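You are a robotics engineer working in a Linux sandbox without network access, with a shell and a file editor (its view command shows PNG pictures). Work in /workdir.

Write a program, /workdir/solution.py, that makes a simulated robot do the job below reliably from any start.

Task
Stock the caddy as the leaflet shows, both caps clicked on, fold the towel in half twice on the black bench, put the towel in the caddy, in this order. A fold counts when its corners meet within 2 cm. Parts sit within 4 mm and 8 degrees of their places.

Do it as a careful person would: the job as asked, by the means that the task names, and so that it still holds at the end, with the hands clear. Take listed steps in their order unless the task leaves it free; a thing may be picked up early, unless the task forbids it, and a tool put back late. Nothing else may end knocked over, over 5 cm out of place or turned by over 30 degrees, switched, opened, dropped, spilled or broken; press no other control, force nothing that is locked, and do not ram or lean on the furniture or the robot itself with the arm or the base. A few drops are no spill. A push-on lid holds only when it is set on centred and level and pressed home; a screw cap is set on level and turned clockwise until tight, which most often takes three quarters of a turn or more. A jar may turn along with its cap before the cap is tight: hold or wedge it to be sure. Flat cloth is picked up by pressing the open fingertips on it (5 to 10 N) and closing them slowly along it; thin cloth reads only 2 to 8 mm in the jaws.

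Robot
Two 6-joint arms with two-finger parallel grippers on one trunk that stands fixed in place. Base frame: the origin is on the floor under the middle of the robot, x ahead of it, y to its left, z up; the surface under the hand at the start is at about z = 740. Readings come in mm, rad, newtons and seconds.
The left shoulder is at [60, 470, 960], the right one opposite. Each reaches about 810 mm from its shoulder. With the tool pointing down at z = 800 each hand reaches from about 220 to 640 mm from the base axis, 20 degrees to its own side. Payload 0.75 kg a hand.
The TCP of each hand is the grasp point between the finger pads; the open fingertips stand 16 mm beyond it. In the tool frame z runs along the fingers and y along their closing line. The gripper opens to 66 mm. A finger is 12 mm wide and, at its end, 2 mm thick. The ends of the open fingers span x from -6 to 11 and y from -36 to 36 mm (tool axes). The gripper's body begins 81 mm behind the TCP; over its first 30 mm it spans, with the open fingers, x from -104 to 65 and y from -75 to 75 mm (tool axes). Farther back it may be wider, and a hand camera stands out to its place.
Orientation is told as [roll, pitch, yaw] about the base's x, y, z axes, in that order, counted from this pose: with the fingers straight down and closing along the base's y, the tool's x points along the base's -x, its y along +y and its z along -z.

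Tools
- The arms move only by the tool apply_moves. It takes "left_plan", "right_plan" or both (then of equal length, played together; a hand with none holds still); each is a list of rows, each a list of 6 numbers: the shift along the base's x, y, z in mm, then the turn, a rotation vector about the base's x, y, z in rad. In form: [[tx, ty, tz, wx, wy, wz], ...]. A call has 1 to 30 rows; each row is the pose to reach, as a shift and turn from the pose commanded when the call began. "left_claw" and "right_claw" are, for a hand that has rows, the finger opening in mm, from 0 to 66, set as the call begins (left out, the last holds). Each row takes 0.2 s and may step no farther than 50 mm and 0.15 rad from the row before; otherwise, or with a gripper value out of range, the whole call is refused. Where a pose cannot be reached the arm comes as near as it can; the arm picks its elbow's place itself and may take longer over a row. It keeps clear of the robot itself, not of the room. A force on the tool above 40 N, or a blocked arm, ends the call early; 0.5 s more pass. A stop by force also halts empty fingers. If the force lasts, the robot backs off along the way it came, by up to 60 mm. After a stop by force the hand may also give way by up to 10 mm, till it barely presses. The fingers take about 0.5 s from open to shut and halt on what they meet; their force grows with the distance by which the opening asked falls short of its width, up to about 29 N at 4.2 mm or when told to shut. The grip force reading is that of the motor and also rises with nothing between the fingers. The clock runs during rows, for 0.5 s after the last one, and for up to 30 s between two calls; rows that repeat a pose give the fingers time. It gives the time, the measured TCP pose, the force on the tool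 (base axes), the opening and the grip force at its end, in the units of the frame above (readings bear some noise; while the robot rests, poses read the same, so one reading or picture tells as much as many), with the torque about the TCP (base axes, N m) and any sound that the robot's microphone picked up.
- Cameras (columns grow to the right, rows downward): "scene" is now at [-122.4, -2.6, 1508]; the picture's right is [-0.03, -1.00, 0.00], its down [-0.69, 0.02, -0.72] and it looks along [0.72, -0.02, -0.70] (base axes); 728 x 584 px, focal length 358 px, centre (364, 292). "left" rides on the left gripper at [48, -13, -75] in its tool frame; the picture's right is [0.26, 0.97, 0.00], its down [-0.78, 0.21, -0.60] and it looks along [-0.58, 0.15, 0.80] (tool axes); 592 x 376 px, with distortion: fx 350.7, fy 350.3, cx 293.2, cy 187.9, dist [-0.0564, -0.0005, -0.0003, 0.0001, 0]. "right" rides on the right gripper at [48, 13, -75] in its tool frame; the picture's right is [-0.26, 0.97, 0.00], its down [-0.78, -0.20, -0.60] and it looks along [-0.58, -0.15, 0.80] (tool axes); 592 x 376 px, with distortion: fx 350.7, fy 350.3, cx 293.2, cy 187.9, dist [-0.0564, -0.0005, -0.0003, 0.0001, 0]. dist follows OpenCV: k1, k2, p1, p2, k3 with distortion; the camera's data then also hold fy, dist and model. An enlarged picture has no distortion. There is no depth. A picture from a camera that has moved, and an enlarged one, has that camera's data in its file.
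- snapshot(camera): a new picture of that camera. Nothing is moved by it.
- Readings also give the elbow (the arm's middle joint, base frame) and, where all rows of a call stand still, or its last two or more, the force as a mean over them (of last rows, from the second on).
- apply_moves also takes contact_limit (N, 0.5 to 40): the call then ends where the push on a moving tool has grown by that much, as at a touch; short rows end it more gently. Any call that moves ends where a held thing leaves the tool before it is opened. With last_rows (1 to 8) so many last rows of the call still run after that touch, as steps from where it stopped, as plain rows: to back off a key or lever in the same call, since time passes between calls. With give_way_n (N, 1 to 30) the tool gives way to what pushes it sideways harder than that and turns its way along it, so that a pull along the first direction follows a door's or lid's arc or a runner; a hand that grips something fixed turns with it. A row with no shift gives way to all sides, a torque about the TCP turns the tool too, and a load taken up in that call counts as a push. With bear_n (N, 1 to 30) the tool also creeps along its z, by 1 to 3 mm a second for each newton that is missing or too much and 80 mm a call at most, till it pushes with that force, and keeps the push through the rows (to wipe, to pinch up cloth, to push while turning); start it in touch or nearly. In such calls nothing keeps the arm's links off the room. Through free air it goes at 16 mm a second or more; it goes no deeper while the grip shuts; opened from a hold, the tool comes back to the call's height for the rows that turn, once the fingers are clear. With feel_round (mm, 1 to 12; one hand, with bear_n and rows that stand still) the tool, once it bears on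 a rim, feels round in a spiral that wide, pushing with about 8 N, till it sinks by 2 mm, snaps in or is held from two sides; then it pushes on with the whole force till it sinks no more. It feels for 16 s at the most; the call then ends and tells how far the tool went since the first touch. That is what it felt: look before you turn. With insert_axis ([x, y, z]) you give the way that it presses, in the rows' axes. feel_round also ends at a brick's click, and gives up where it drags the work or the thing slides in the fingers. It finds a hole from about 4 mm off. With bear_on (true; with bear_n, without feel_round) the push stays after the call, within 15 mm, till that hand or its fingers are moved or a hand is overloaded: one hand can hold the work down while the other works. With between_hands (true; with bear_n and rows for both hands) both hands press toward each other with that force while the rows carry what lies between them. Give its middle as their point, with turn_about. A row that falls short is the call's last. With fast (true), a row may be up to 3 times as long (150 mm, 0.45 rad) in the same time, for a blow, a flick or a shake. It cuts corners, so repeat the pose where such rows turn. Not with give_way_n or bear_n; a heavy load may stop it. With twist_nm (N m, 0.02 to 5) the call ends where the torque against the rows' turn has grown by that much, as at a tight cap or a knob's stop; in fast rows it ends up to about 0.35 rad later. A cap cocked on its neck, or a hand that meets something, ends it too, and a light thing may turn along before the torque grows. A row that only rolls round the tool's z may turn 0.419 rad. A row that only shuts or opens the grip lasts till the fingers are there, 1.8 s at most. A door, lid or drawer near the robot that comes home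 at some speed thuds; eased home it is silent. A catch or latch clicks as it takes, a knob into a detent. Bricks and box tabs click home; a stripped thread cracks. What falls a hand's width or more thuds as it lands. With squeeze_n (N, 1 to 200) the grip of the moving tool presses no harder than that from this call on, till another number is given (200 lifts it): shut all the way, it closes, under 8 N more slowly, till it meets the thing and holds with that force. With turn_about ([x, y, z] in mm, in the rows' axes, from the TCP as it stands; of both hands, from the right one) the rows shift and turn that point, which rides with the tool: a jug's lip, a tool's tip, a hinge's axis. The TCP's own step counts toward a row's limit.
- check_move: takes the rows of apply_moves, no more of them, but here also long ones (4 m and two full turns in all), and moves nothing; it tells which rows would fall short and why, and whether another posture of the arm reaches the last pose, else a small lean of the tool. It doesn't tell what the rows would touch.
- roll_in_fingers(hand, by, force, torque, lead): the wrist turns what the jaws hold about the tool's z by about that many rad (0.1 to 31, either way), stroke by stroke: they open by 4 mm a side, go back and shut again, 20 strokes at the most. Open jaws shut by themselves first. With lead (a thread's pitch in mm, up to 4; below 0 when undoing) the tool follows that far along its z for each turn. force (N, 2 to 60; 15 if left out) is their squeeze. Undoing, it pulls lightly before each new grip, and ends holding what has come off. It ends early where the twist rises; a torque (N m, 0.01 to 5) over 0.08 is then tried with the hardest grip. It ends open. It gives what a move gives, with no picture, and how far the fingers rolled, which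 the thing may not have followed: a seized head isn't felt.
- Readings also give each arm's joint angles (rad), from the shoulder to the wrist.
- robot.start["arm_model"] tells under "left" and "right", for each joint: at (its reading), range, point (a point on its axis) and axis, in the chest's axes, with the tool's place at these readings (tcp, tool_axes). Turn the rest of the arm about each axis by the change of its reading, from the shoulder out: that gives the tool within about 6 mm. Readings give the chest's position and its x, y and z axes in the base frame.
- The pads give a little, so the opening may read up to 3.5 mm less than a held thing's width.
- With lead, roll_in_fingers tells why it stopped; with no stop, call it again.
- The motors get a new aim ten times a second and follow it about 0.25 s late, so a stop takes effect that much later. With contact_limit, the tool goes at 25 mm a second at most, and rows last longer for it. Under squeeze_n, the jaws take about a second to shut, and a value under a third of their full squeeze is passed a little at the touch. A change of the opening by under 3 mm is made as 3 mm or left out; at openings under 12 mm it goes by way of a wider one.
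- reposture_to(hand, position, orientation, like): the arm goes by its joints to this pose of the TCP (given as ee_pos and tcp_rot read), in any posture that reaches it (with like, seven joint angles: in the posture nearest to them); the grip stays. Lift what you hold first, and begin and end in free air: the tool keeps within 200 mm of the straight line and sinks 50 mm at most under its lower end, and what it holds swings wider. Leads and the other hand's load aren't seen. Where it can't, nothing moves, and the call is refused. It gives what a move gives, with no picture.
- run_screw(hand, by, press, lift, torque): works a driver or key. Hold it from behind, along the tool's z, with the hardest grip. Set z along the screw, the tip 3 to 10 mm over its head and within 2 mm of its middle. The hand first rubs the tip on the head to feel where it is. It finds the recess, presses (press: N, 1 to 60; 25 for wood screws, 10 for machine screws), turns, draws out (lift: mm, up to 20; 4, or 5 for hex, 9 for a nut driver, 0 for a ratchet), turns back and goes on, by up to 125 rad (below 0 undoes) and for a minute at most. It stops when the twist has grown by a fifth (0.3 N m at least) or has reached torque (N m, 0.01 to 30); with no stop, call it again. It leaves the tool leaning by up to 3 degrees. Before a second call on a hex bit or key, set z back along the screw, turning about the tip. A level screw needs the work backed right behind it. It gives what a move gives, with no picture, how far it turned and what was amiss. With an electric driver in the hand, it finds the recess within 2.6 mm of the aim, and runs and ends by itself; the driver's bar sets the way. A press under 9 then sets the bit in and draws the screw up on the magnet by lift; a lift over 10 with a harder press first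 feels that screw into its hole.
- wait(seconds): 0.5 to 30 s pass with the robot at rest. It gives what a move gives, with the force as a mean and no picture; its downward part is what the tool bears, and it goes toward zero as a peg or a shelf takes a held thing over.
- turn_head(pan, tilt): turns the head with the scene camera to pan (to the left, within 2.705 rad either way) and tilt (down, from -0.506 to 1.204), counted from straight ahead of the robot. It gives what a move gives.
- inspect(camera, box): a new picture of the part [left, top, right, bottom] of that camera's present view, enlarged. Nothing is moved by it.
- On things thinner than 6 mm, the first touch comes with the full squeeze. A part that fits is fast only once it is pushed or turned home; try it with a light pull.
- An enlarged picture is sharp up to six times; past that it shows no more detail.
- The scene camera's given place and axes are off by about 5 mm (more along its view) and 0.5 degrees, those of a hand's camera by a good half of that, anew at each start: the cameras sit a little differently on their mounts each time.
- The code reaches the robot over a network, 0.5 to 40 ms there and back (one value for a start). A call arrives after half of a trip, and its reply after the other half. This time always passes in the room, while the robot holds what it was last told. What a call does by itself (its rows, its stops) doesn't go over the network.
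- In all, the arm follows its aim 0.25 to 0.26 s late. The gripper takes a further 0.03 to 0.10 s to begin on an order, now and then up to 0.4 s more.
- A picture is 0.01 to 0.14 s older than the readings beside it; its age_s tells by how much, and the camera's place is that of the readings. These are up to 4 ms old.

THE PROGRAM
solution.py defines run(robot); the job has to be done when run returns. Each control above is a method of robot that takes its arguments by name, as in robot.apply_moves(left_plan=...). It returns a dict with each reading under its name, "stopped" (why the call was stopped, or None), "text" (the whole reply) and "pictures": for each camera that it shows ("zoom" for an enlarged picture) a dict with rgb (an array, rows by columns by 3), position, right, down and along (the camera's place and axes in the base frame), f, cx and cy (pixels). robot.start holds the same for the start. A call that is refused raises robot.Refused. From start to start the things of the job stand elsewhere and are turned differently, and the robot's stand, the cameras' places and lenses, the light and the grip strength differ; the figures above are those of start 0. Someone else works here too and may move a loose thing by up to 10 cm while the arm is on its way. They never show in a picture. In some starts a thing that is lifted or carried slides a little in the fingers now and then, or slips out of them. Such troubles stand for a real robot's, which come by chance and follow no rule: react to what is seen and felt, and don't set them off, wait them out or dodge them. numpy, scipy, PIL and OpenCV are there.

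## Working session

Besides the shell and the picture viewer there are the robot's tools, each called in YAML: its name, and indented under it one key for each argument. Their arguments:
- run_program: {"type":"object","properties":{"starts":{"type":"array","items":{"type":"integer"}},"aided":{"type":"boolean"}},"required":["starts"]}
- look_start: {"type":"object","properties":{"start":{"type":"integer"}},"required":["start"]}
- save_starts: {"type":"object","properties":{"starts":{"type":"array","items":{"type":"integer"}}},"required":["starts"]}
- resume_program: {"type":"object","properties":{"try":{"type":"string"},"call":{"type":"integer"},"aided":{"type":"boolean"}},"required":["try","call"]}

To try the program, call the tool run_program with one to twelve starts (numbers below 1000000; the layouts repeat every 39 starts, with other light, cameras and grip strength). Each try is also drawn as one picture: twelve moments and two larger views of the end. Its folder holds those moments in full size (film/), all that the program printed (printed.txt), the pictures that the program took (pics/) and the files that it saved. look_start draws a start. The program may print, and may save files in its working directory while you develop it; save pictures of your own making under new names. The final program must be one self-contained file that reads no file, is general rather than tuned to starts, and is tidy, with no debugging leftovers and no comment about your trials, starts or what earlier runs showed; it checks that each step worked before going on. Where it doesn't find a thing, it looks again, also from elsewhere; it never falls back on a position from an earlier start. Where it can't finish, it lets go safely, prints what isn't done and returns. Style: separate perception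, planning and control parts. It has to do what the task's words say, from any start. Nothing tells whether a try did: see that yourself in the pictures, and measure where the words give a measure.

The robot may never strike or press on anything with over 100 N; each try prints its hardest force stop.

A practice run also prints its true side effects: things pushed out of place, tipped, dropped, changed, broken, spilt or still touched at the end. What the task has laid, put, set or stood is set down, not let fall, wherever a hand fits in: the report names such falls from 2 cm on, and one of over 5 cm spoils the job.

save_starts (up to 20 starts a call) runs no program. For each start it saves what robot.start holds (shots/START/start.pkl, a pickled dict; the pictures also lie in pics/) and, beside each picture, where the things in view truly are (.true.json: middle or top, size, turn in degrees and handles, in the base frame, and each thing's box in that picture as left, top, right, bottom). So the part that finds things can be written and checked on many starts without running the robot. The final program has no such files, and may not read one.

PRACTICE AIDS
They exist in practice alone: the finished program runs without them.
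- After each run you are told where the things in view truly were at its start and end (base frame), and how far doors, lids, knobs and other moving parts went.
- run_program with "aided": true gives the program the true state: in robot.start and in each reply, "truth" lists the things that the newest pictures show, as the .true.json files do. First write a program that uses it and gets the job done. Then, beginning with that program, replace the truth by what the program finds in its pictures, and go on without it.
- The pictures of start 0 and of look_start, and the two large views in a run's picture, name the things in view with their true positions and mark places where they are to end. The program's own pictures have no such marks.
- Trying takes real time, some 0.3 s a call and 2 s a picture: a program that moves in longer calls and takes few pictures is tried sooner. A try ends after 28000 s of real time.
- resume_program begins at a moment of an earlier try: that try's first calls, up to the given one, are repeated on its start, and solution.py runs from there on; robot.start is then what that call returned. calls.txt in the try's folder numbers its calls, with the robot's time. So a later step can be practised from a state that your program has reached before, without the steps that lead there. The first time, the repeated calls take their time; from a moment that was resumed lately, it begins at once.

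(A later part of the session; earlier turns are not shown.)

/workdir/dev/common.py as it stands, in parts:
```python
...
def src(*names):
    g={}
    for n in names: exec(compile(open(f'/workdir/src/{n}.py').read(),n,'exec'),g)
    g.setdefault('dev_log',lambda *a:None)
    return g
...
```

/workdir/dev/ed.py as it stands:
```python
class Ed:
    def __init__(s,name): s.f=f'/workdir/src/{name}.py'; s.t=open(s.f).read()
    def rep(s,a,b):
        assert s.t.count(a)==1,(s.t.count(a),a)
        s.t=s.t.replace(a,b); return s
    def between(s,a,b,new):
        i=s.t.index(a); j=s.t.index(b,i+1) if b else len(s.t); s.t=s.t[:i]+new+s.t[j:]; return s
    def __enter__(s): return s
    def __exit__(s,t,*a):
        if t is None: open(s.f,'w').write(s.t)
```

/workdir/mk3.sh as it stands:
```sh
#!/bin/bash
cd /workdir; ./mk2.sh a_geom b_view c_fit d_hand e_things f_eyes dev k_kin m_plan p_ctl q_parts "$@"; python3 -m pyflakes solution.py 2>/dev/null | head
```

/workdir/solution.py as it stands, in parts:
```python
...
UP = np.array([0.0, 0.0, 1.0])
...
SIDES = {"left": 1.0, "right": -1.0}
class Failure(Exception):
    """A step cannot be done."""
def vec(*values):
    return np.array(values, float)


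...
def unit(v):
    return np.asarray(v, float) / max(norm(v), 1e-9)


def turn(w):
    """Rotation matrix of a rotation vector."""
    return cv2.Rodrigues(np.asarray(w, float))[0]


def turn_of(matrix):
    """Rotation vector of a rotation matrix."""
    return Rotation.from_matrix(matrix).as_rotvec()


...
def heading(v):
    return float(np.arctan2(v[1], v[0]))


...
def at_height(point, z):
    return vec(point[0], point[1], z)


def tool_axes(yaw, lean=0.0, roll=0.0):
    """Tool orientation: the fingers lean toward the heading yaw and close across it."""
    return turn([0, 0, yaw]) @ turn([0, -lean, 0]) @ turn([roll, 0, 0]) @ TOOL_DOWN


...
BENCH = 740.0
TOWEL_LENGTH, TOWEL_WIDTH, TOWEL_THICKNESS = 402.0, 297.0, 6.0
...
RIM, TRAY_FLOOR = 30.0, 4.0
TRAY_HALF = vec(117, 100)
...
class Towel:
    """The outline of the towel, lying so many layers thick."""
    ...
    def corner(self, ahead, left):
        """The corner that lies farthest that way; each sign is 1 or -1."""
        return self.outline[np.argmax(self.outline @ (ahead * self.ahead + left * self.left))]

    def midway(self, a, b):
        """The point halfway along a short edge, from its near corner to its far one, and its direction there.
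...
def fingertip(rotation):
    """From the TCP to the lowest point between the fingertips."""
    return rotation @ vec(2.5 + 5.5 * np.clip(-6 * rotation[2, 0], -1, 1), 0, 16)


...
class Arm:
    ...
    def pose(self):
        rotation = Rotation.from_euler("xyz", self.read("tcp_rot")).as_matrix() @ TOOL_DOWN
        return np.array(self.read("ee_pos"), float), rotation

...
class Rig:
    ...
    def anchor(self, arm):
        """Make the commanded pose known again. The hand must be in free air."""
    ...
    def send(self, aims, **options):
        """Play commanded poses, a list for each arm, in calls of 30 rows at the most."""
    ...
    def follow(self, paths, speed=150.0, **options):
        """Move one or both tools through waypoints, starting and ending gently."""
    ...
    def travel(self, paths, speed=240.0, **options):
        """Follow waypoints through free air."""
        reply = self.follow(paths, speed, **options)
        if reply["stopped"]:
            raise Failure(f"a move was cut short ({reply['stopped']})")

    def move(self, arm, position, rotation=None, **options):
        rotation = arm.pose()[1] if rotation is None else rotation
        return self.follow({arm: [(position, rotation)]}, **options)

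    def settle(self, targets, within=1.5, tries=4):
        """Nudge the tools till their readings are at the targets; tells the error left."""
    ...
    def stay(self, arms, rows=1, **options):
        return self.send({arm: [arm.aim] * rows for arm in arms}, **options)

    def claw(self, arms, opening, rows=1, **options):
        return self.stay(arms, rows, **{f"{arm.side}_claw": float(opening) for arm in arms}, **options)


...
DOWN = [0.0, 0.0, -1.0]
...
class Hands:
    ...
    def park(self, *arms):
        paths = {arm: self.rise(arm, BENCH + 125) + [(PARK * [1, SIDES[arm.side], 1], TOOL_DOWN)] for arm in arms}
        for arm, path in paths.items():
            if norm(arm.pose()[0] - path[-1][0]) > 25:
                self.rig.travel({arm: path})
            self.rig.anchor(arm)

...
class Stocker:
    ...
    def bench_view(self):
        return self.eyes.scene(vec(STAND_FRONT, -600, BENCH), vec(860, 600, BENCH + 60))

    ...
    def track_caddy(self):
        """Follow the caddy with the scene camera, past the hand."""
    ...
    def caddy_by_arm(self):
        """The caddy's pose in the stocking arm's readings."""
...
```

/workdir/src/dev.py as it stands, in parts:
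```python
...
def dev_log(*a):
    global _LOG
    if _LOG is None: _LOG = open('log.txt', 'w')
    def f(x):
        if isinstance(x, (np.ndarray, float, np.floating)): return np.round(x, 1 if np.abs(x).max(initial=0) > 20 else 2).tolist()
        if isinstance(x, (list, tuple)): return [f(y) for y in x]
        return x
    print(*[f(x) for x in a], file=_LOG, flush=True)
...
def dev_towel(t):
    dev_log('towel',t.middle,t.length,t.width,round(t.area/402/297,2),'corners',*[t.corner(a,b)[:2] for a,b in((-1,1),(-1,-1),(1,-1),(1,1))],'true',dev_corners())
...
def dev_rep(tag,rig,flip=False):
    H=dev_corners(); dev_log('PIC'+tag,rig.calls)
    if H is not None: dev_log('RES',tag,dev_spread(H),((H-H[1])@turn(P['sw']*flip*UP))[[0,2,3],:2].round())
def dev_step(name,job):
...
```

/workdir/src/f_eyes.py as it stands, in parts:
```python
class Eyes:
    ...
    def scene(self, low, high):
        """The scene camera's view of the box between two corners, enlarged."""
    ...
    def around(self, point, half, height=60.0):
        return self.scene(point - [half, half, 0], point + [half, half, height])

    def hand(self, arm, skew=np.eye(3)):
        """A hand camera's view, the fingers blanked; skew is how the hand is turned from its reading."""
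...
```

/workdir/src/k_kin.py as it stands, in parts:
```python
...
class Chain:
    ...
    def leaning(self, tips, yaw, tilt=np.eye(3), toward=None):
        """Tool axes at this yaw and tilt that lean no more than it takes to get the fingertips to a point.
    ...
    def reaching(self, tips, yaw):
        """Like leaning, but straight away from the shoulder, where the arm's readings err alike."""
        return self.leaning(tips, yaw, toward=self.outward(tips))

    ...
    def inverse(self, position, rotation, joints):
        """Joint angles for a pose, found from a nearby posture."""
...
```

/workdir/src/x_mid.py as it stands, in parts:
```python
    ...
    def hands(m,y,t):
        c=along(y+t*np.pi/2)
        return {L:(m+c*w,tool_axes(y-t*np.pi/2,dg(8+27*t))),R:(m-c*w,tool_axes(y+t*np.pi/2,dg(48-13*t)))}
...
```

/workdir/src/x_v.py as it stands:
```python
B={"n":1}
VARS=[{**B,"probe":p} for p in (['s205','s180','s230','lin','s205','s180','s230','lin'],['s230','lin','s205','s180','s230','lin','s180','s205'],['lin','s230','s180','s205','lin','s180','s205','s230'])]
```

```bash
cd /workdir && cat > src/r_cloth.py <<'E'
TOWEL_SIZES = [(410, 305), (410, 148), (210, 160)]
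FIRST_CREASE = vec(370, 150, BENCH + 7)
RIDGE_INSET, END_INSET, STACK_ASIDE = 16.0, 67.0, -13.0

# How the hanging towel is laid down: the fingertips' way to go and their height, and the fingers' tilt.
LAYING = [(230, 147), (197, 135), (165, 122), (133, 108)]
LAYING += [(155 * share, 145 * share ** 1.25) for share in np.linspace(0.72, 0, 9)]
LAYING_TILTS = np.interp([way for way, _ in LAYING], [0, 77, 155], [0.7, 0.85, 0.75])


class Pinch:
    """A way to take up cloth: the opening, the push, the fingers' tilt toward the cloth, how far in from
    the edge the inner finger stands, how far the hand goes inward as it shuts, and the least and most
    that it then holds."""

    def __init__(self, opening, force, tilt, reach, sweep, least, most):
        self.opening, self.force, self.tilt = opening, force, tilt
        self.reach, self.sweep, self.least, self.most = reach, sweep, least, most


RIDGE_PINCH = Pinch(54, 3.5, 0.0, 0, 0, 1.5, 7.5)
END_PINCH = Pinch(60, 12, 0.105, 46, 0, 5.5, 30)
STACK_PINCH = Pinch(66, 12, 0.26, 48, 28, 7.5, 30)
P = dict(back=7.5)  # dev


class Folder:
    """Folds the towel and lays it in the tray."""

    def __init__(self, rig, eyes, hands, stocker):
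        self.rig, self.eyes, self.hands, self.stocker = rig, eyes, hands, stocker
        self.known = self.turned = self.stowed = False
        self.folds = self.misses = self.smoothings = 0
        self.holding = []

    # ---- looking

    def see(self):
        """The towel, as the scene camera sees it from close; its area tells how often it is folded."""
        self.hands.park(*self.rig.arms.values())
        rough = Towel(self.stocker.bench_view())
        folds = int(np.clip(np.round(np.log2(TOWEL_LENGTH * TOWEL_WIDTH / rough.area)), 0, 2))
        view = self.eyes.scene(rough.outline.min(0) - [45, 45, 30], rough.outline.max(0) + [45, 45, 30])
        towel = Towel(view, 2 ** folds)
        dev_towel(towel)  # dev
        return towel, folds

    def edge_by_hand(self, arm, edge, outward, layers):
        """A point of the towel's edge that the arm expects here, as its camera finds it."""
        found = Towel(self.eyes.hand(arm), layers).edge(edge, outward, span=24)
        dev_log("edge", arm.side, found, "d", (found - edge) @ outward)  # dev
        return found

    def corrections(self, edges, layers):
        """Hover over edges, each a point, its outward direction and the hand's yaw; tells how far off they are."""
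        self.hover({arm: (point + 2 * UP, arm.chain.reaching(point + 40 * UP, yaw))
                    for arm, (point, _, yaw) in edges.items()}, 40)
        return {arm: (self.edge_by_hand(arm, point, outward, layers) - point) * [1, 1, 0]
                for arm, (point, outward, _) in edges.items()}

    # ---- handling cloth; a spot is a place for the fingertips and the tool's axes there

    def guide(self, paths, speed):
        """Lead the fingertips through spots."""
        self.rig.travel({arm: [(tips - fingertip(axes), axes) for tips, axes in path]
                         for arm, path in paths.items()}, speed)

    def hover(self, spots, opening):
        """Bring the open fingertips to rest just over spots on the towel."""
        targets = {arm: (tips + 13 * UP - fingertip(axes), axes) for arm, (tips, axes) in spots.items()}
        paths = {}
        for arm, (position, axes) in targets.items():
            here, now = arm.pose()
            paths[arm] = [(here + max(0.0, position[2] + 25 - here[2]) * UP, now),
                          (position + np.clip(here[2] - position[2], 25, 60) * UP, axes), (position, axes)]
        self.rig.travel(paths, **{f"{arm.side}_claw": float(opening) for arm in spots})
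        self.rig.settle(targets, 2.0, 2)

    def pinch(self, spots, way, inward=np.zeros(3)):
        """Press the fingertips on spots and shut them slowly; tells how far off the spots they came down."""
        rig, arms = self.rig, list(spots)
        pressing = {"bear_n": way.force + 3 * min(self.misses, 2), "insert_axis": DOWN}
        rig.settle({arm: (tips + 10 * UP - fingertip(axes), axes) for arm, (tips, axes) in spots.items()}, 1.5, 3)
        self.guide({arm: [spot] for arm, spot in spots.items()}, 60)
        rig.stay(arms, 5, **pressing)
        strays = {arm: arm.pose()[0] + fingertip(axes) - tips for arm, (tips, axes) in spots.items()}
        dev_log("pressed", *strays.values())  # dev
        sweep = np.linspace(0, way.sweep, 9)[1:]
        rig.send({arm: [(arm.aim[0] + far * inward, arm.aim[1]) for far in sweep] for arm in arms},
                 squeeze_n=6, **pressing, **{f"{arm.side}_claw": 0.0 for arm in arms})
        self.holding = list(arms)
        rig.claw(arms, 0, 2, squeeze_n=200, **pressing)
        self.holding.sort(key=lambda arm: -arm.opening)
        grips = {arm: arm.pose()[0] + fingertip(axes) for arm, (_, axes) in spots.items()}
        self.guide({arm: [(grips[arm] + 25 * UP + 8 * inward, axes)] for arm, (_, axes) in spots.items()}, 60)
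        dev_log("RES op", *[arm.opening for arm in arms])  # dev
        if not all(way.least < arm.opening < way.most for arm in arms):
            self.misses += min(arm.opening for arm in arms) < way.least
            self.guide({arm: [(grips[arm] + 3 * UP, axes)] for arm, (_, axes) in spots.items()}, 60)
            self.release(way.opening)
            raise Failure("the fingers did not catch the towel cleanly")
        self.misses = 0
        for arm in arms:
            rig.anchor(arm)
        return strays

    def take_edge(self, arm, edge, outward, layers, way):
        """Pinch up all layers at a point of the edge, one finger on the bench; tells how far off it came down."""
        yaw = heading(outward) + np.pi / 2
        yaw += np.pi * (np.cos(yaw - arm.chain.outward(edge)) < 0)
        tilt = turn(way.tilt * np.cross(UP, outward))

        def spot(edge):
            tips = at_height(edge - outward * (way.reach - way.opening / 2 * np.cos(way.tilt)),
                             BENCH + max(way.opening / 2 * np.sin(way.tilt), 4.5 * layers))
            return tips, arm.chain.leaning(tips, yaw, tilt)

        self.hover({arm: spot(edge)}, way.opening)
        return self.pinch({arm: spot(self.edge_by_hand(arm, edge, outward, layers))}, way, -outward)[arm]

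    def release(self, opening, stroke=np.zeros(3)):
        """Open the fingers and stroke the pinched cloth flat with the inner one as they leave.

        Of two hands, the one that pinched up more goes first, past the towel's edge: the other keeps
        the towel from coming along if it has caught on a fingertip.
        """
        arms = list(self.holding)
        for arm in arms:
            self.rig.claw([arm], opening, 2)
            self.holding.remove(arm)
            position, axes = arm.pose()
            aside = 50 * axes[:, 0] * [1, 1, 0] * (len(arms) > 1)
            off = stroke + 12 * unit(stroke) + 25 * UP
            self.rig.travel({arm: [(position + step, axes) for step in (stroke, off + aside)]}, 110)
            self.rig.travel({arm: [(arm.pose()[0] + 35 * UP, arm.pose()[1])]}, 110, **{f"{arm.side}_claw": 60.0})
        self.hands.park(*arms)

    def drop(self, arm):
        """Let go of the cloth, if the hand has it, from low down."""
        if arm in self.holding:
            self.holding.remove(arm)
            position = arm.pose()[0]
            self.rig.move(arm, at_height(position, min(position[2], BENCH + 60)), speed=80)
            self.rig.claw([arm], 44, 2)

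    def rub(self, spots, shift, angle=0.0):
        """Press the open fingertips on spots of the towel, and slide or turn it under them."""
        pressing = {"bear_n": 6, "insert_axis": DOWN}
        self.hover(spots, 60)
        self.guide({arm: [spot] for arm, spot in spots.items()}, 60)
        self.rig.stay(list(spots), 5, **pressing)
        shares = np.linspace(0, 0.5, 17 if angle else 6)[1:]
        for _ in range(2):
            self.rig.send({arm: [(arm.aim[0] + share * shift, turn(share * angle * UP) @ arm.aim[1])
                                 for share in shares] for arm in spots}, **pressing)
        self.rig.follow({arm: [(arm.pose()[0] + 40 * UP, arm.pose()[1])] for arm in spots})
        self.hands.park(*spots)

    # ---- the steps

    def smooth(self, towel):
        """Draw a pleat out of the open towel, by one half of it."""
        if TOWEL_LENGTH - towel.length > TOWEL_WIDTH - towel.width:
            way, size, whole, asides = towel.left, towel.length, TOWEL_LENGTH, {self.rig.left: 0}
        else:
            way, size, whole = towel.ahead * (1 if towel.middle[0] < 440 else -1), towel.width, TOWEL_WIDTH
            asides = {arm: 135 * SIDES[arm.side] for arm in self.rig.arms.values()}
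        shift, spots = min(whole + 22 - size, 120) * way, {}
        for arm, aside in asides.items():
            tips = at_height(arm.offset(towel.middle + (size / 2 - 45) * way + aside * towel.left), towel.top)
            choices = [arm.chain.leaning(at, 0.0) for at in (tips, tips + shift)]
            spots[arm] = tips, max(choices, key=lambda axes: axes[2, 2])
        self.rub(spots, shift)

    def find_middle_line(self, towel):
        """The spots at both ends of the open towel's middle line, found by each hand's camera; and the ways inward."""
        handy = 1 if towel.middle[0] < 413 else -1
        edges, inward, hems, spots = {}, {}, {}, {}
        for arm in self.rig.arms.values():
            side = SIDES[arm.side]
            edges[arm], ahead = towel.midway(towel.corner(-1, side), towel.corner(1, side))
            inward[arm] = side * np.cross(ahead, UP)
            hems[arm] = towel.edge(towel.corner(handy, side) + 30 * inward[arm], handy * ahead), handy * ahead
        shifts = self.corrections({arm: (arm.offset(hem), way, heading(inward[arm]))
                                   for arm, (hem, way) in hems.items()}, 1)
        dev_log("RES sh", *[round(s[0], 1) for s in shifts.values()])  # dev
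        for arm, (hem, _) in hems.items():
            edges[arm] = towel.edge(edges[arm], -inward[arm]) + arm.offset(hem) - hem + shifts[arm]
            tips = at_height(edges[arm] + RIDGE_INSET * inward[arm], towel.top + 1)
            spots[arm] = tips, arm.chain.leaning(tips, heading(inward[arm]))
        self.hover(spots, RIDGE_PINCH.opening)
        for arm, (tips, axes) in spots.items():
            found = self.edge_by_hand(arm, edges[arm], -inward[arm], 1)
            spots[arm] = tips + (found - edges[arm]) * [1, 1, 0], axes
        return spots, inward

    def fold_lengthwise(self, towel):
        """Lift the towel by its middle line with both hands, and lay it down doubled."""
        front = min(towel.corner(-1, 1)[0], towel.corner(-1, -1)[0], self.stocker.caddy([-TRAY_HALF[0], 0, 0])[0] - 8)
        crease = np.maximum(FIRST_CREASE, [front + 20, 0, 0])
        spots, inward = self.find_middle_line(towel)
        self.pinch(spots, RIDGE_PINCH)
        paths = {}
        for arm, (tips, _) in spots.items():
            side, high = SIDES[arm.side], at_height(tips, BENCH + 160)
            end = at_height(arm.offset(crease + [0, side * (TOWEL_LENGTH / 2 - RIDGE_INSET - 1), 0]), crease[2])
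            paths[arm] = [(high, arm.chain.leaning(high, heading(inward[arm])))]
            for (way, height), tilt in zip(LAYING, LAYING_TILTS):
                tips = end + [way, 0, height]
                paths[arm].append((tips, arm.chain.leaning(tips, -side * np.pi / 2, turn([0, -tilt, 0]))))
        self.guide({arm: path[:2] for arm, path in paths.items()}, 120)
        self.guide({arm: path[2:] for arm, path in paths.items()}, 80)
        self.release(24, vec(-22, 0, 0))

    def fold_across(self, strip):
        """Carry the strip's left end over onto its right end."""
        arm, way = self.rig.left, END_PINCH
        hems = [strip.edge(strip.corner(1, side) - 35 * side * strip.left, strip.ahead) for side in (1, -1)]
        left = unit(hems[0] - hems[1])
        ahead = np.cross(left, UP)
        moving, lying = (strip.edge(hem + 35 * side * left - END_INSET * ahead, side * left)
                         for hem, side in zip(hems, (1, -1)))
        goal = arm.offset(lying)
        goal = goal + self.corrections({arm: (goal, -left, heading(ahead))}, 2)[arm]
        stray = self.take_edge(arm, arm.offset(moving), left, 2, way)
        rest = Towel(self.eyes.around(lying, 130, 10), 2)
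        drawn = rest.edge(lying, -left, 20) - lying
        hem = hems[1] + drawn
        goal = goal + 1.45 * drawn + rest.edge(hem, ahead) - hem + (stray @ ahead - 0.5) * ahead
        position, axes = arm.pose()
        start, end = position + fingertip(axes), at_height(goal + (way.reach + P["back"]) * left, BENCH + 30)
        landing = arm.chain.reaching(at_height(end - 30 * left, BENCH + 60), heading(ahead))
        swing, shares = turn_of(landing @ axes.T), np.linspace(0.05, 1, 20)
        heights = np.interp(shares, [0, 0.15, 0.6, 1], [start[2], BENCH + 65, BENCH + 65, BENCH + 52])
        path = [(at_height(start + share * (end - start), height), turn(share * swing) @ axes)
                for share, height in zip(shares, heights)]
        self.guide({arm: path}, 100)
        self.rig.settle({arm: (path[-1][0] - fingertip(landing), landing)}, 1.5, 2)
        self.guide({arm: [(end, landing)]}, 60)
        self.release(44, -30 * left)

    def swivel(self, stack):
        """Press on the folded towel and turn it round where it lies, its closed end toward the caddy."""
        arm = self.rig.left
        tips = at_height(arm.offset(stack.middle), stack.top)
        self.rub({arm: (tips, tool_axes(arm.chain.outward(tips) - np.pi / 2))}, np.zeros(3), np.pi)

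    def stow(self, stack):
        """Take the folded towel by its closed end and draw it over the rim into the tray."""
        arm, tray = self.stocker.arm, self.stocker.caddy_by_arm()
        outward, drawn = -stack.left, -tray.axes[:, 1]
        edge = stack.edge((stack.corner(1, -1) + stack.corner(-1, -1)) / 2 + STACK_ASIDE * stack.ahead, outward)
        self.take_edge(arm, arm.offset(edge), outward, 4, STACK_PINCH)
        position, axes = arm.pose()
        cocked = turn(np.radians(-25) * np.cross(UP, drawn)) @ tool_axes(heading(tray.axes[:, 0]))
        last = TRAY_HALF[1] - 30
        path = [(at_height(position + fingertip(axes) + 40 * outward, BENCH + 45), axes)]
        path += [(at_height(tray([STACK_ASIDE, 0, 0]) + far * drawn, BENCH + height), cocked)
                 for far, height in ((-170, 128), (10, 128), (last - 12, 42), (last, TRAY_FLOOR + 26))]
        self.guide({arm: path[:3]}, 110)
        self.guide({arm: path[3:]}, 80)
        self.release(40)

    def advance(self):
        """One step toward the folded towel in the tray, and a look at what came of it."""
        self.stocker.track_caddy()
        towel, folds = self.see()
        pleated = towel.length < TOWEL_LENGTH - 15 or towel.width < TOWEL_WIDTH - 10
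        if folds == 0 and pleated and self.smoothings < 3:
            self.smoothings += 1
            self.smooth(towel)
        elif folds == 0:
            self.fold_lengthwise(towel)
        elif folds == 1:
            self.fold_across(towel)
        elif not self.turned:
            self.swivel(towel)
            self.turned = True
        else:
            self.stow(towel)
        towel, folds = self.see()
        if folds == 2 and self.turned and not self.stowed and towel.middle[1] > -200: dev_rep("W", self.rig, True)  # dev
        self.stowed = folds == 2 and np.abs(self.stocker.caddy.inverse()(towel.middle)[:2]).max() < 50
        dev_log("RES is", round(towel.length), round(towel.width))  # dev
        if not self.stowed and not np.allclose([towel.length, towel.width], TOWEL_SIZES[folds], atol=35):
            raise Failure(f"the towel measures {towel.length:.0f} by {towel.width:.0f} mm")
        self.folds = folds
E
sed -i "s/turn(P\['sw'\]\*flip\*UP)/turn(np.pi*flip*UP)/" src/dev.py
python3 - <<'E'
import sys; sys.path.insert(0,'/workdir/dev')
from ed import Ed
with Ed('q_parts') as e:
    e.rep("        self.parts = []\n        self.skew = None","        self.parts, self.candidates = [], {}\n        self.skew = None")
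E
cat > fin.sh <<'E'
#!/bin/bash
# clean build: no dev module, no dev lines
cd /workdir; python3 - <<'P'
import re
out=[]
for n in "a_geom b_view c_fit d_hand e_things f_eyes k_kin m_plan p_ctl q_parts r_cloth s_job".split():
    t=''.join(l for l in open(f'src/{n}.py') if not l.rstrip().endswith('# dev'))
    out.append(t.strip('\n'))
t='\n\n\n'.join(out)+'\n'
t=re.sub(r'\n{4,}','\n\n\n',t)
assert 'dev_' not in t and 'P[' not in t, [l for l in t.split('\n') if 'dev_' in l or 'P[' in l]
open('solution.py','w').write(t)
P
python3 -m py_compile solution.py; python3 -m pyflakes solution.py 2>/dev/null | head; wc -l solution.py; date
E
chmod +x fin.sh; printf 'B={}\nVARS=[{}]\n' > src/x_v.py; ./mk3.sh r_cloth x_v s_job; cat dev/r2.sh; cat src/b_view.py src/d_hand.py src/f_eyes.py src/k_kin.py
```

```text
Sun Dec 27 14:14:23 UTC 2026
#!/bin/bash
cd /workdir; for r in runs/$1_*; do echo -n "$(basename $r | sed 's/.*start//'): "; grep -h "^RES" $r/log.txt | grep -v "stocked\|undone 0\|RES is\|^RES $\|RES sh\|RES op\|RES W" | sed 's/RES //; s/ sl .*//' | tr '\n' '|' | sed 's/\.0\b//g; s/, /,/g; s/a move was cut short (stopped in row//g'; echo; done
# ======================================================================
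# Perception
# ======================================================================

class View:
    """A picture together with its camera."""

    def __init__(self, picture, balance=(1.0, 1.0, 1.0)):
        self.eye = np.array(picture["position"], float)
        self.axes = turn(turn_of(np.array([picture["right"], picture["down"], picture["along"]], float).T))
        self.focal = vec(picture["f"], picture.get("fy", picture["f"]))
        self.centre = vec(picture["cx"], picture["cy"])
        self.bend = np.array(picture.get("dist", [0.0, 0.0]), float)[:2]
        self.size = np.array(picture["rgb"].shape[1::-1])
        evened = np.minimum(picture["rgb"] * np.float32(balance), np.float32(255 * min(balance)))
        self.rgb = cv2.GaussianBlur(evened, (0, 0), 0.8)
        self.tones = np.sqrt(self.rgb + 4)
        self.hue, self.saturation, self.value = cv2.split(cv2.cvtColor(self.rgb, cv2.COLOR_RGB2HSV))
        self.hidden = np.zeros(self.hue.shape, np.float32)

    def swell(self, flat):
        square = np.minimum((flat ** 2).sum(-1, keepdims=True), 2.5)
        return 1 + self.bend[0] * square + self.bend[1] * square ** 2

    def project(self, points):
        local = (np.asarray(points, float) - self.eye) @ self.axes
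        flat = local[..., :2] / np.maximum(local[..., 2:], 1.0)
        return flat * self.swell(flat) * self.focal + self.centre

    def rays(self, pixels):
        flat = bent = (np.asarray(pixels, float) - self.centre) / self.focal
        for _ in range(4):
            flat = bent / self.swell(flat)
        return np.concatenate([flat, np.ones_like(flat[..., :1])], -1) @ self.axes.T

    def at_level(self, pixels, z):
        """Where the rays through these pixels meet a level plane."""
        rays = self.rays(pixels)
        return self.eye + rays * (z - self.eye[2]) / np.minimum(rays[..., 2:], -1e-3)

    def scale(self, point):
        """Pixels to a mm at this point."""
        return self.focal[0] / max((point - self.eye) @ self.axes[:, 2], 20.0)

    def shows(self, pixels, margin=3):
        return ((pixels > margin) & (pixels < self.size - margin)).all(-1)

    @staticmethod
    def sample(image, pixels):
        grid = (pixels - 0.5).astype(np.float32).reshape(len(pixels), -1, 2)
        values = cv2.remap(image, grid, None, cv2.INTER_LINEAR, borderMode=cv2.BORDER_REPLICATE)
        return values.reshape(pixels.shape[:-1] + image.shape[2:])

    def tint(self, low, high, least_saturation, least_value=22.0):
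        """From 0 to 1, how well each pixel's hue lies between low and high degrees."""
        away = np.abs((self.hue - (low + high) / 2 + 180) % 360 - 180) - (high - low) / 2
        return (np.clip(0.5 - away / 4, 0, 1) * np.clip(0.5 + (self.saturation - least_saturation) / 0.1, 0, 1)
                * np.clip(0.5 + (self.value - least_value) / 10, 0, 1))


def finger_corners(opening, side):
    """A finger's outline in the tool frame, as the hand camera sees it: outer edge, tip, inner edge."""
    corners = np.array([[15.4, 17.8, -20.0], [8.5, 0.5, 16.3], [-1.5, 0.15, 15.3], [-20.8, 5.7, -35.0]])
    return (corners + [0, opening / 2, 0]) * [1, side, 1]


def finger_edges(opening):
    runs = []
    for side in (-1, 1):
        corners = finger_corners(opening, side)[::side]
        runs += [edge_line(a, b, min(2.6, norm(b - a) / 7))[1:-1] for a, b in zip(corners, corners[1:])]
    return np.vstack(runs)


def find_mount(view, tool, opening):
    """Where the fingers appear in the tool frame: the error of the hand camera's given place."""
    edges, darkness = finger_edges(opening), -2 * np.log(view.value + 10)
    rough, contrast = search_pose(view, edges, tool, (8, 8, 10), 1.3, darkness)
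    pose, agreeing, seen = fit_pose(view, lambda eye: edges, rough, vec(48, 0, -75), (5, 4, 3, 3),
                                    [0.005] * 3 + [3.0] * 3, darkness)
    return tool.inverse() @ pose if contrast > 0.6 and agreeing > 0.6 * seen else None


def hide_fingers(view, tool, opening):
    for side in (-1, 1):
        outer, near, far, inner = finger_corners(opening, side)
        wedge = [outer, near, far, inner, inner + [0, 0, -12], inner + [5, 60 * side, -12], outer + [6, 45 * side, 0]]
        pixels = np.int32(view.project(tool(wedge)))
        cv2.fillPoly(view.hidden, [pixels], 1.0)
        cv2.polylines(view.hidden, [pixels], True, 1.0, 9)


def grey_balance(colours):
    """Gains that take a camera's colour cast out of these colours, most of which are greys."""
    gains = np.median((colours.mean(1, keepdims=True) + 1) / (colours + 1), 0)
    for _ in range(3):
        evened = colours * gains
        greys = colours[(evened.min(1) > 0.8 * evened.max(1)) & (evened.min(1) > 30) & (evened.max(1) < 190)]
        if len(greys) > 20:
            grey = np.median(greys, 0)
            gains = grey.mean() / grey
    return gains


class Eyes:
    """The three cameras, with their colour casts and the hand cameras' mounting errors taken out."""

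    def __init__(self, rig):
        self.rig = rig
        self.whole = View(self.picture("scene"))
        self.balance = {side: np.ones(3) for side in SIDES}
        self.balance["scene"] = grey_balance(self.whole.rgb[::3, ::3].reshape(-1, 3))
        self.mounts = {}

    def calibrate(self, arm, bare):
        """Learn a hand camera's colour cast from bare spots of the bench."""
        view = self.hand(arm)
        pixels = view.project(bare)
        pixels = pixels[view.shows(pixels) & (view.sample(view.hidden, pixels[:, None])[:, 0] == 0)]
        if len(pixels) > 20:
            self.balance[arm.side] = self.balance[arm.side] * grey_balance(view.sample(view.rgb, pixels[:, None])[:, 0])
        dev_log("balance", arm.side, len(pixels), self.balance[arm.side])  # dev

    def picture(self, camera):
        return self.rig.call("snapshot", camera=camera)["pictures"][camera]

    def scene(self, low, high):
        """The scene camera's view of the box between two corners, enlarged."""
        corners = [(x, y, z) for x in (low[0], high[0]) for y in (low[1], high[1]) for z in (low[2], high[2])]
        pixels = self.whole.project(corners)
        first = np.clip(pixels.min(0), 0, self.whole.size - 40)
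        last = np.clip(pixels.max(0), first + 40, self.whole.size)
        picture = self.rig.call("inspect", camera="scene", box=[int(v) for v in (*first, *last)])["pictures"]["zoom"]
        return View(picture, self.balance["scene"])

    def around(self, point, half, height=60.0):
        return self.scene(point - [half, half, 0], point + [half, half, height])

    def hand(self, arm, skew=np.eye(3)):
        """A hand camera's view, the fingers blanked; skew is how the hand is turned from its reading."""
        view = View(self.picture(arm.side), self.balance[arm.side])
        position, rotation = arm.pose()
        read, view.tool = Pose(position, rotation), Pose(position, skew @ rotation)
        if self.mounts.get(arm) is None:
            self.mounts[arm] = find_mount(view, read, arm.opening)
            dev_log("mount", arm.side, self.mounts[arm] and self.mounts[arm].origin)  # dev
        fix = view.tool @ (self.mounts[arm] or Pose(np.zeros(3))).inverse() @ read.inverse()
        view.eye, view.axes = fix(view.eye), fix.axes @ view.axes
        hide_fingers(view, view.tool, arm.opening)
        return view


class Offset:
    """How far an arm's readings lie from the scene camera's, learned where both have seen a part."""

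    def __init__(self):
        self.places, self.shifts = [], []

    def learn(self, seen, read):
        if norm(read - seen) < 45:
            self.places.append(seen)
            self.shifts.append(read - seen)

    def __call__(self, point):
        """A point of the scene camera's, as the arm reads it."""
        if not self.places:
            return point
        shifts = np.array(self.shifts)
        usual = np.linalg.norm(shifts - np.median(shifts, 0), axis=1) < 16
        if not usual.any():
            return point
        places = np.vstack([np.array(self.places)[usual], point])
        kinship = 100 + 64 * np.exp(-np.square(places[:, None] - places).sum(2) / (2 * 350.0 ** 2))
        return point + kinship[-1, :-1] @ np.linalg.solve(kinship[:-1, :-1] + 2 * np.eye(usual.sum()), shifts[usual])


# ======================================================================
# Planning
# ======================================================================

class Chain:
    """Kinematics of one arm, and how its soft joints trail their aim."""

    MOVING = [0, 1, 3, 4, 5, 6]

    def __init__(self, start, side):
        model = start["arm_model"][side]
        origin, axes = np.array(start["chest position"]), np.array(start["chest axes"])
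        self.home = np.array(model["at"])[self.MOVING]
        self.limits = np.array(model["range"])[self.MOVING]
        self.points = np.array(model["point"])[self.MOVING] @ axes + origin
        self.axes = [unit(a) for a in np.array(model["axis"])[self.MOVING] @ axes]
        self.tcp = np.array(model["tcp"]) @ axes + origin
        self.tool = turn(turn_of((np.array(model["tool_axes"]) @ axes).T))
        self.shoulder = self.points[1]
        self.hand_length = norm(self.tcp - self.points[4])
        self.length = norm(self.points[2] - self.shoulder) + norm(self.points[4] - self.points[2])

    def stretch(self, position, rotation):
        """How far the wrist is from the shoulder at this pose, as a share of the arm's length."""
        return norm(position - self.hand_length * rotation[:, 2] - self.shoulder) / self.length

    def least_lean(self, point):
        """How far the tool has to lean away from the shoulder to reach a point with ease."""
        leans, offset = np.arange(-0.3, 1.2, 0.02), point - self.shoulder
        wrist = np.hypot(norm(offset[:2]) - self.hand_length * np.sin(leans), offset[2] + self.hand_length * np.cos(leans))
        return min(leans[wrist < 0.95 * self.length], default=np.inf)

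    def leaning(self, tips, yaw, tilt=np.eye(3), toward=None):
        """Tool axes at this yaw and tilt that lean no more than it takes to get the fingertips to a point.

        They lean toward the given heading, or else toward the yaw, which keeps both fingertips level.
        """
        hinge = np.cross(along(yaw if toward is None else toward), UP)
        choices = [tilt @ turn(lean * hinge) @ tool_axes(yaw) for lean in np.arange(0, 1.0, 0.02)]
        return min(choices, key=lambda axes: max(0.955, self.stretch(tips - fingertip(axes), axes)))

    def reaching(self, tips, yaw):
        """Like leaning, but straight away from the shoulder, where the arm's readings err alike."""
        return self.leaning(tips, yaw, toward=self.outward(tips))

    def outward(self, point):
        return heading(point - self.shoulder)

    def forward(self, joints):
        """TCP, tool axes and Jacobian at these joint angles."""
        rot, shift, points, axes = np.eye(3), np.zeros(3), [], []
        for point, axis, angle in zip(self.points, self.axes, joints - self.home):
            points.append(rot @ point + shift)
            axes.append(rot @ axis)
            step = turn(axis * angle)
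            shift = shift + rot @ (point - step @ point)
            rot = rot @ step
        tcp, axes = rot @ self.tcp + shift, np.array(axes)
        return tcp, rot @ self.tool, np.vstack([np.cross(axes, tcp - np.array(points)).T, axes.T])

    def inverse(self, position, rotation, joints):
        """Joint angles for a pose, found from a nearby posture."""
        joints = np.array(joints, float)
        outward = position - self.hand_length * rotation[:, 2] - self.shoulder
        position = position - outward * max(0.0, 1 - 0.992 * self.length / norm(outward))
        for _ in range(25):
            tcp, axes, jacobian = self.forward(joints)
            error = np.r_[position - tcp, 200 * turn_of(rotation @ axes.T)]
            if np.abs(error).max() < 0.03:
                break
            jacobian[3:] *= 200
            step = np.linalg.solve(jacobian.T @ jacobian + 25 * np.eye(6), jacobian.T @ error)
            joints = np.clip(joints + step * min(1.0, 0.4 / np.abs(step).max()), *self.limits.T)
        return joints

    def trailing(self, position):
        """Per joint: its sag under gravity, and half the width of its friction band."""
        radius = norm((position - self.shoulder)[:2])
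        sag = vec(0, 1.5 + 0.036 * radius, 9.5, 0, 1.5, 0)
        band = vec(4.5, 0.5 + 0.024 * radius, 8.5, 2.5, 2.0, 4.0)
        return sag / 1000, band / 1000
```

```bash
cd /workdir && python3 - <<'E'
import sys; sys.path.insert(0,'/workdir/dev')
from ed import Ed
with Ed('r_cloth') as e:
    e.rep('(way.reach + P["back"]) * left','(way.reach + 8) * left').rep('P = dict(back=7.5)  # dev','P = {}  # dev')
E
./fin.sh; cp solution.py final_v1.py
```

```text
2002 solution.py
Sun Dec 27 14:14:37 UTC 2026
```

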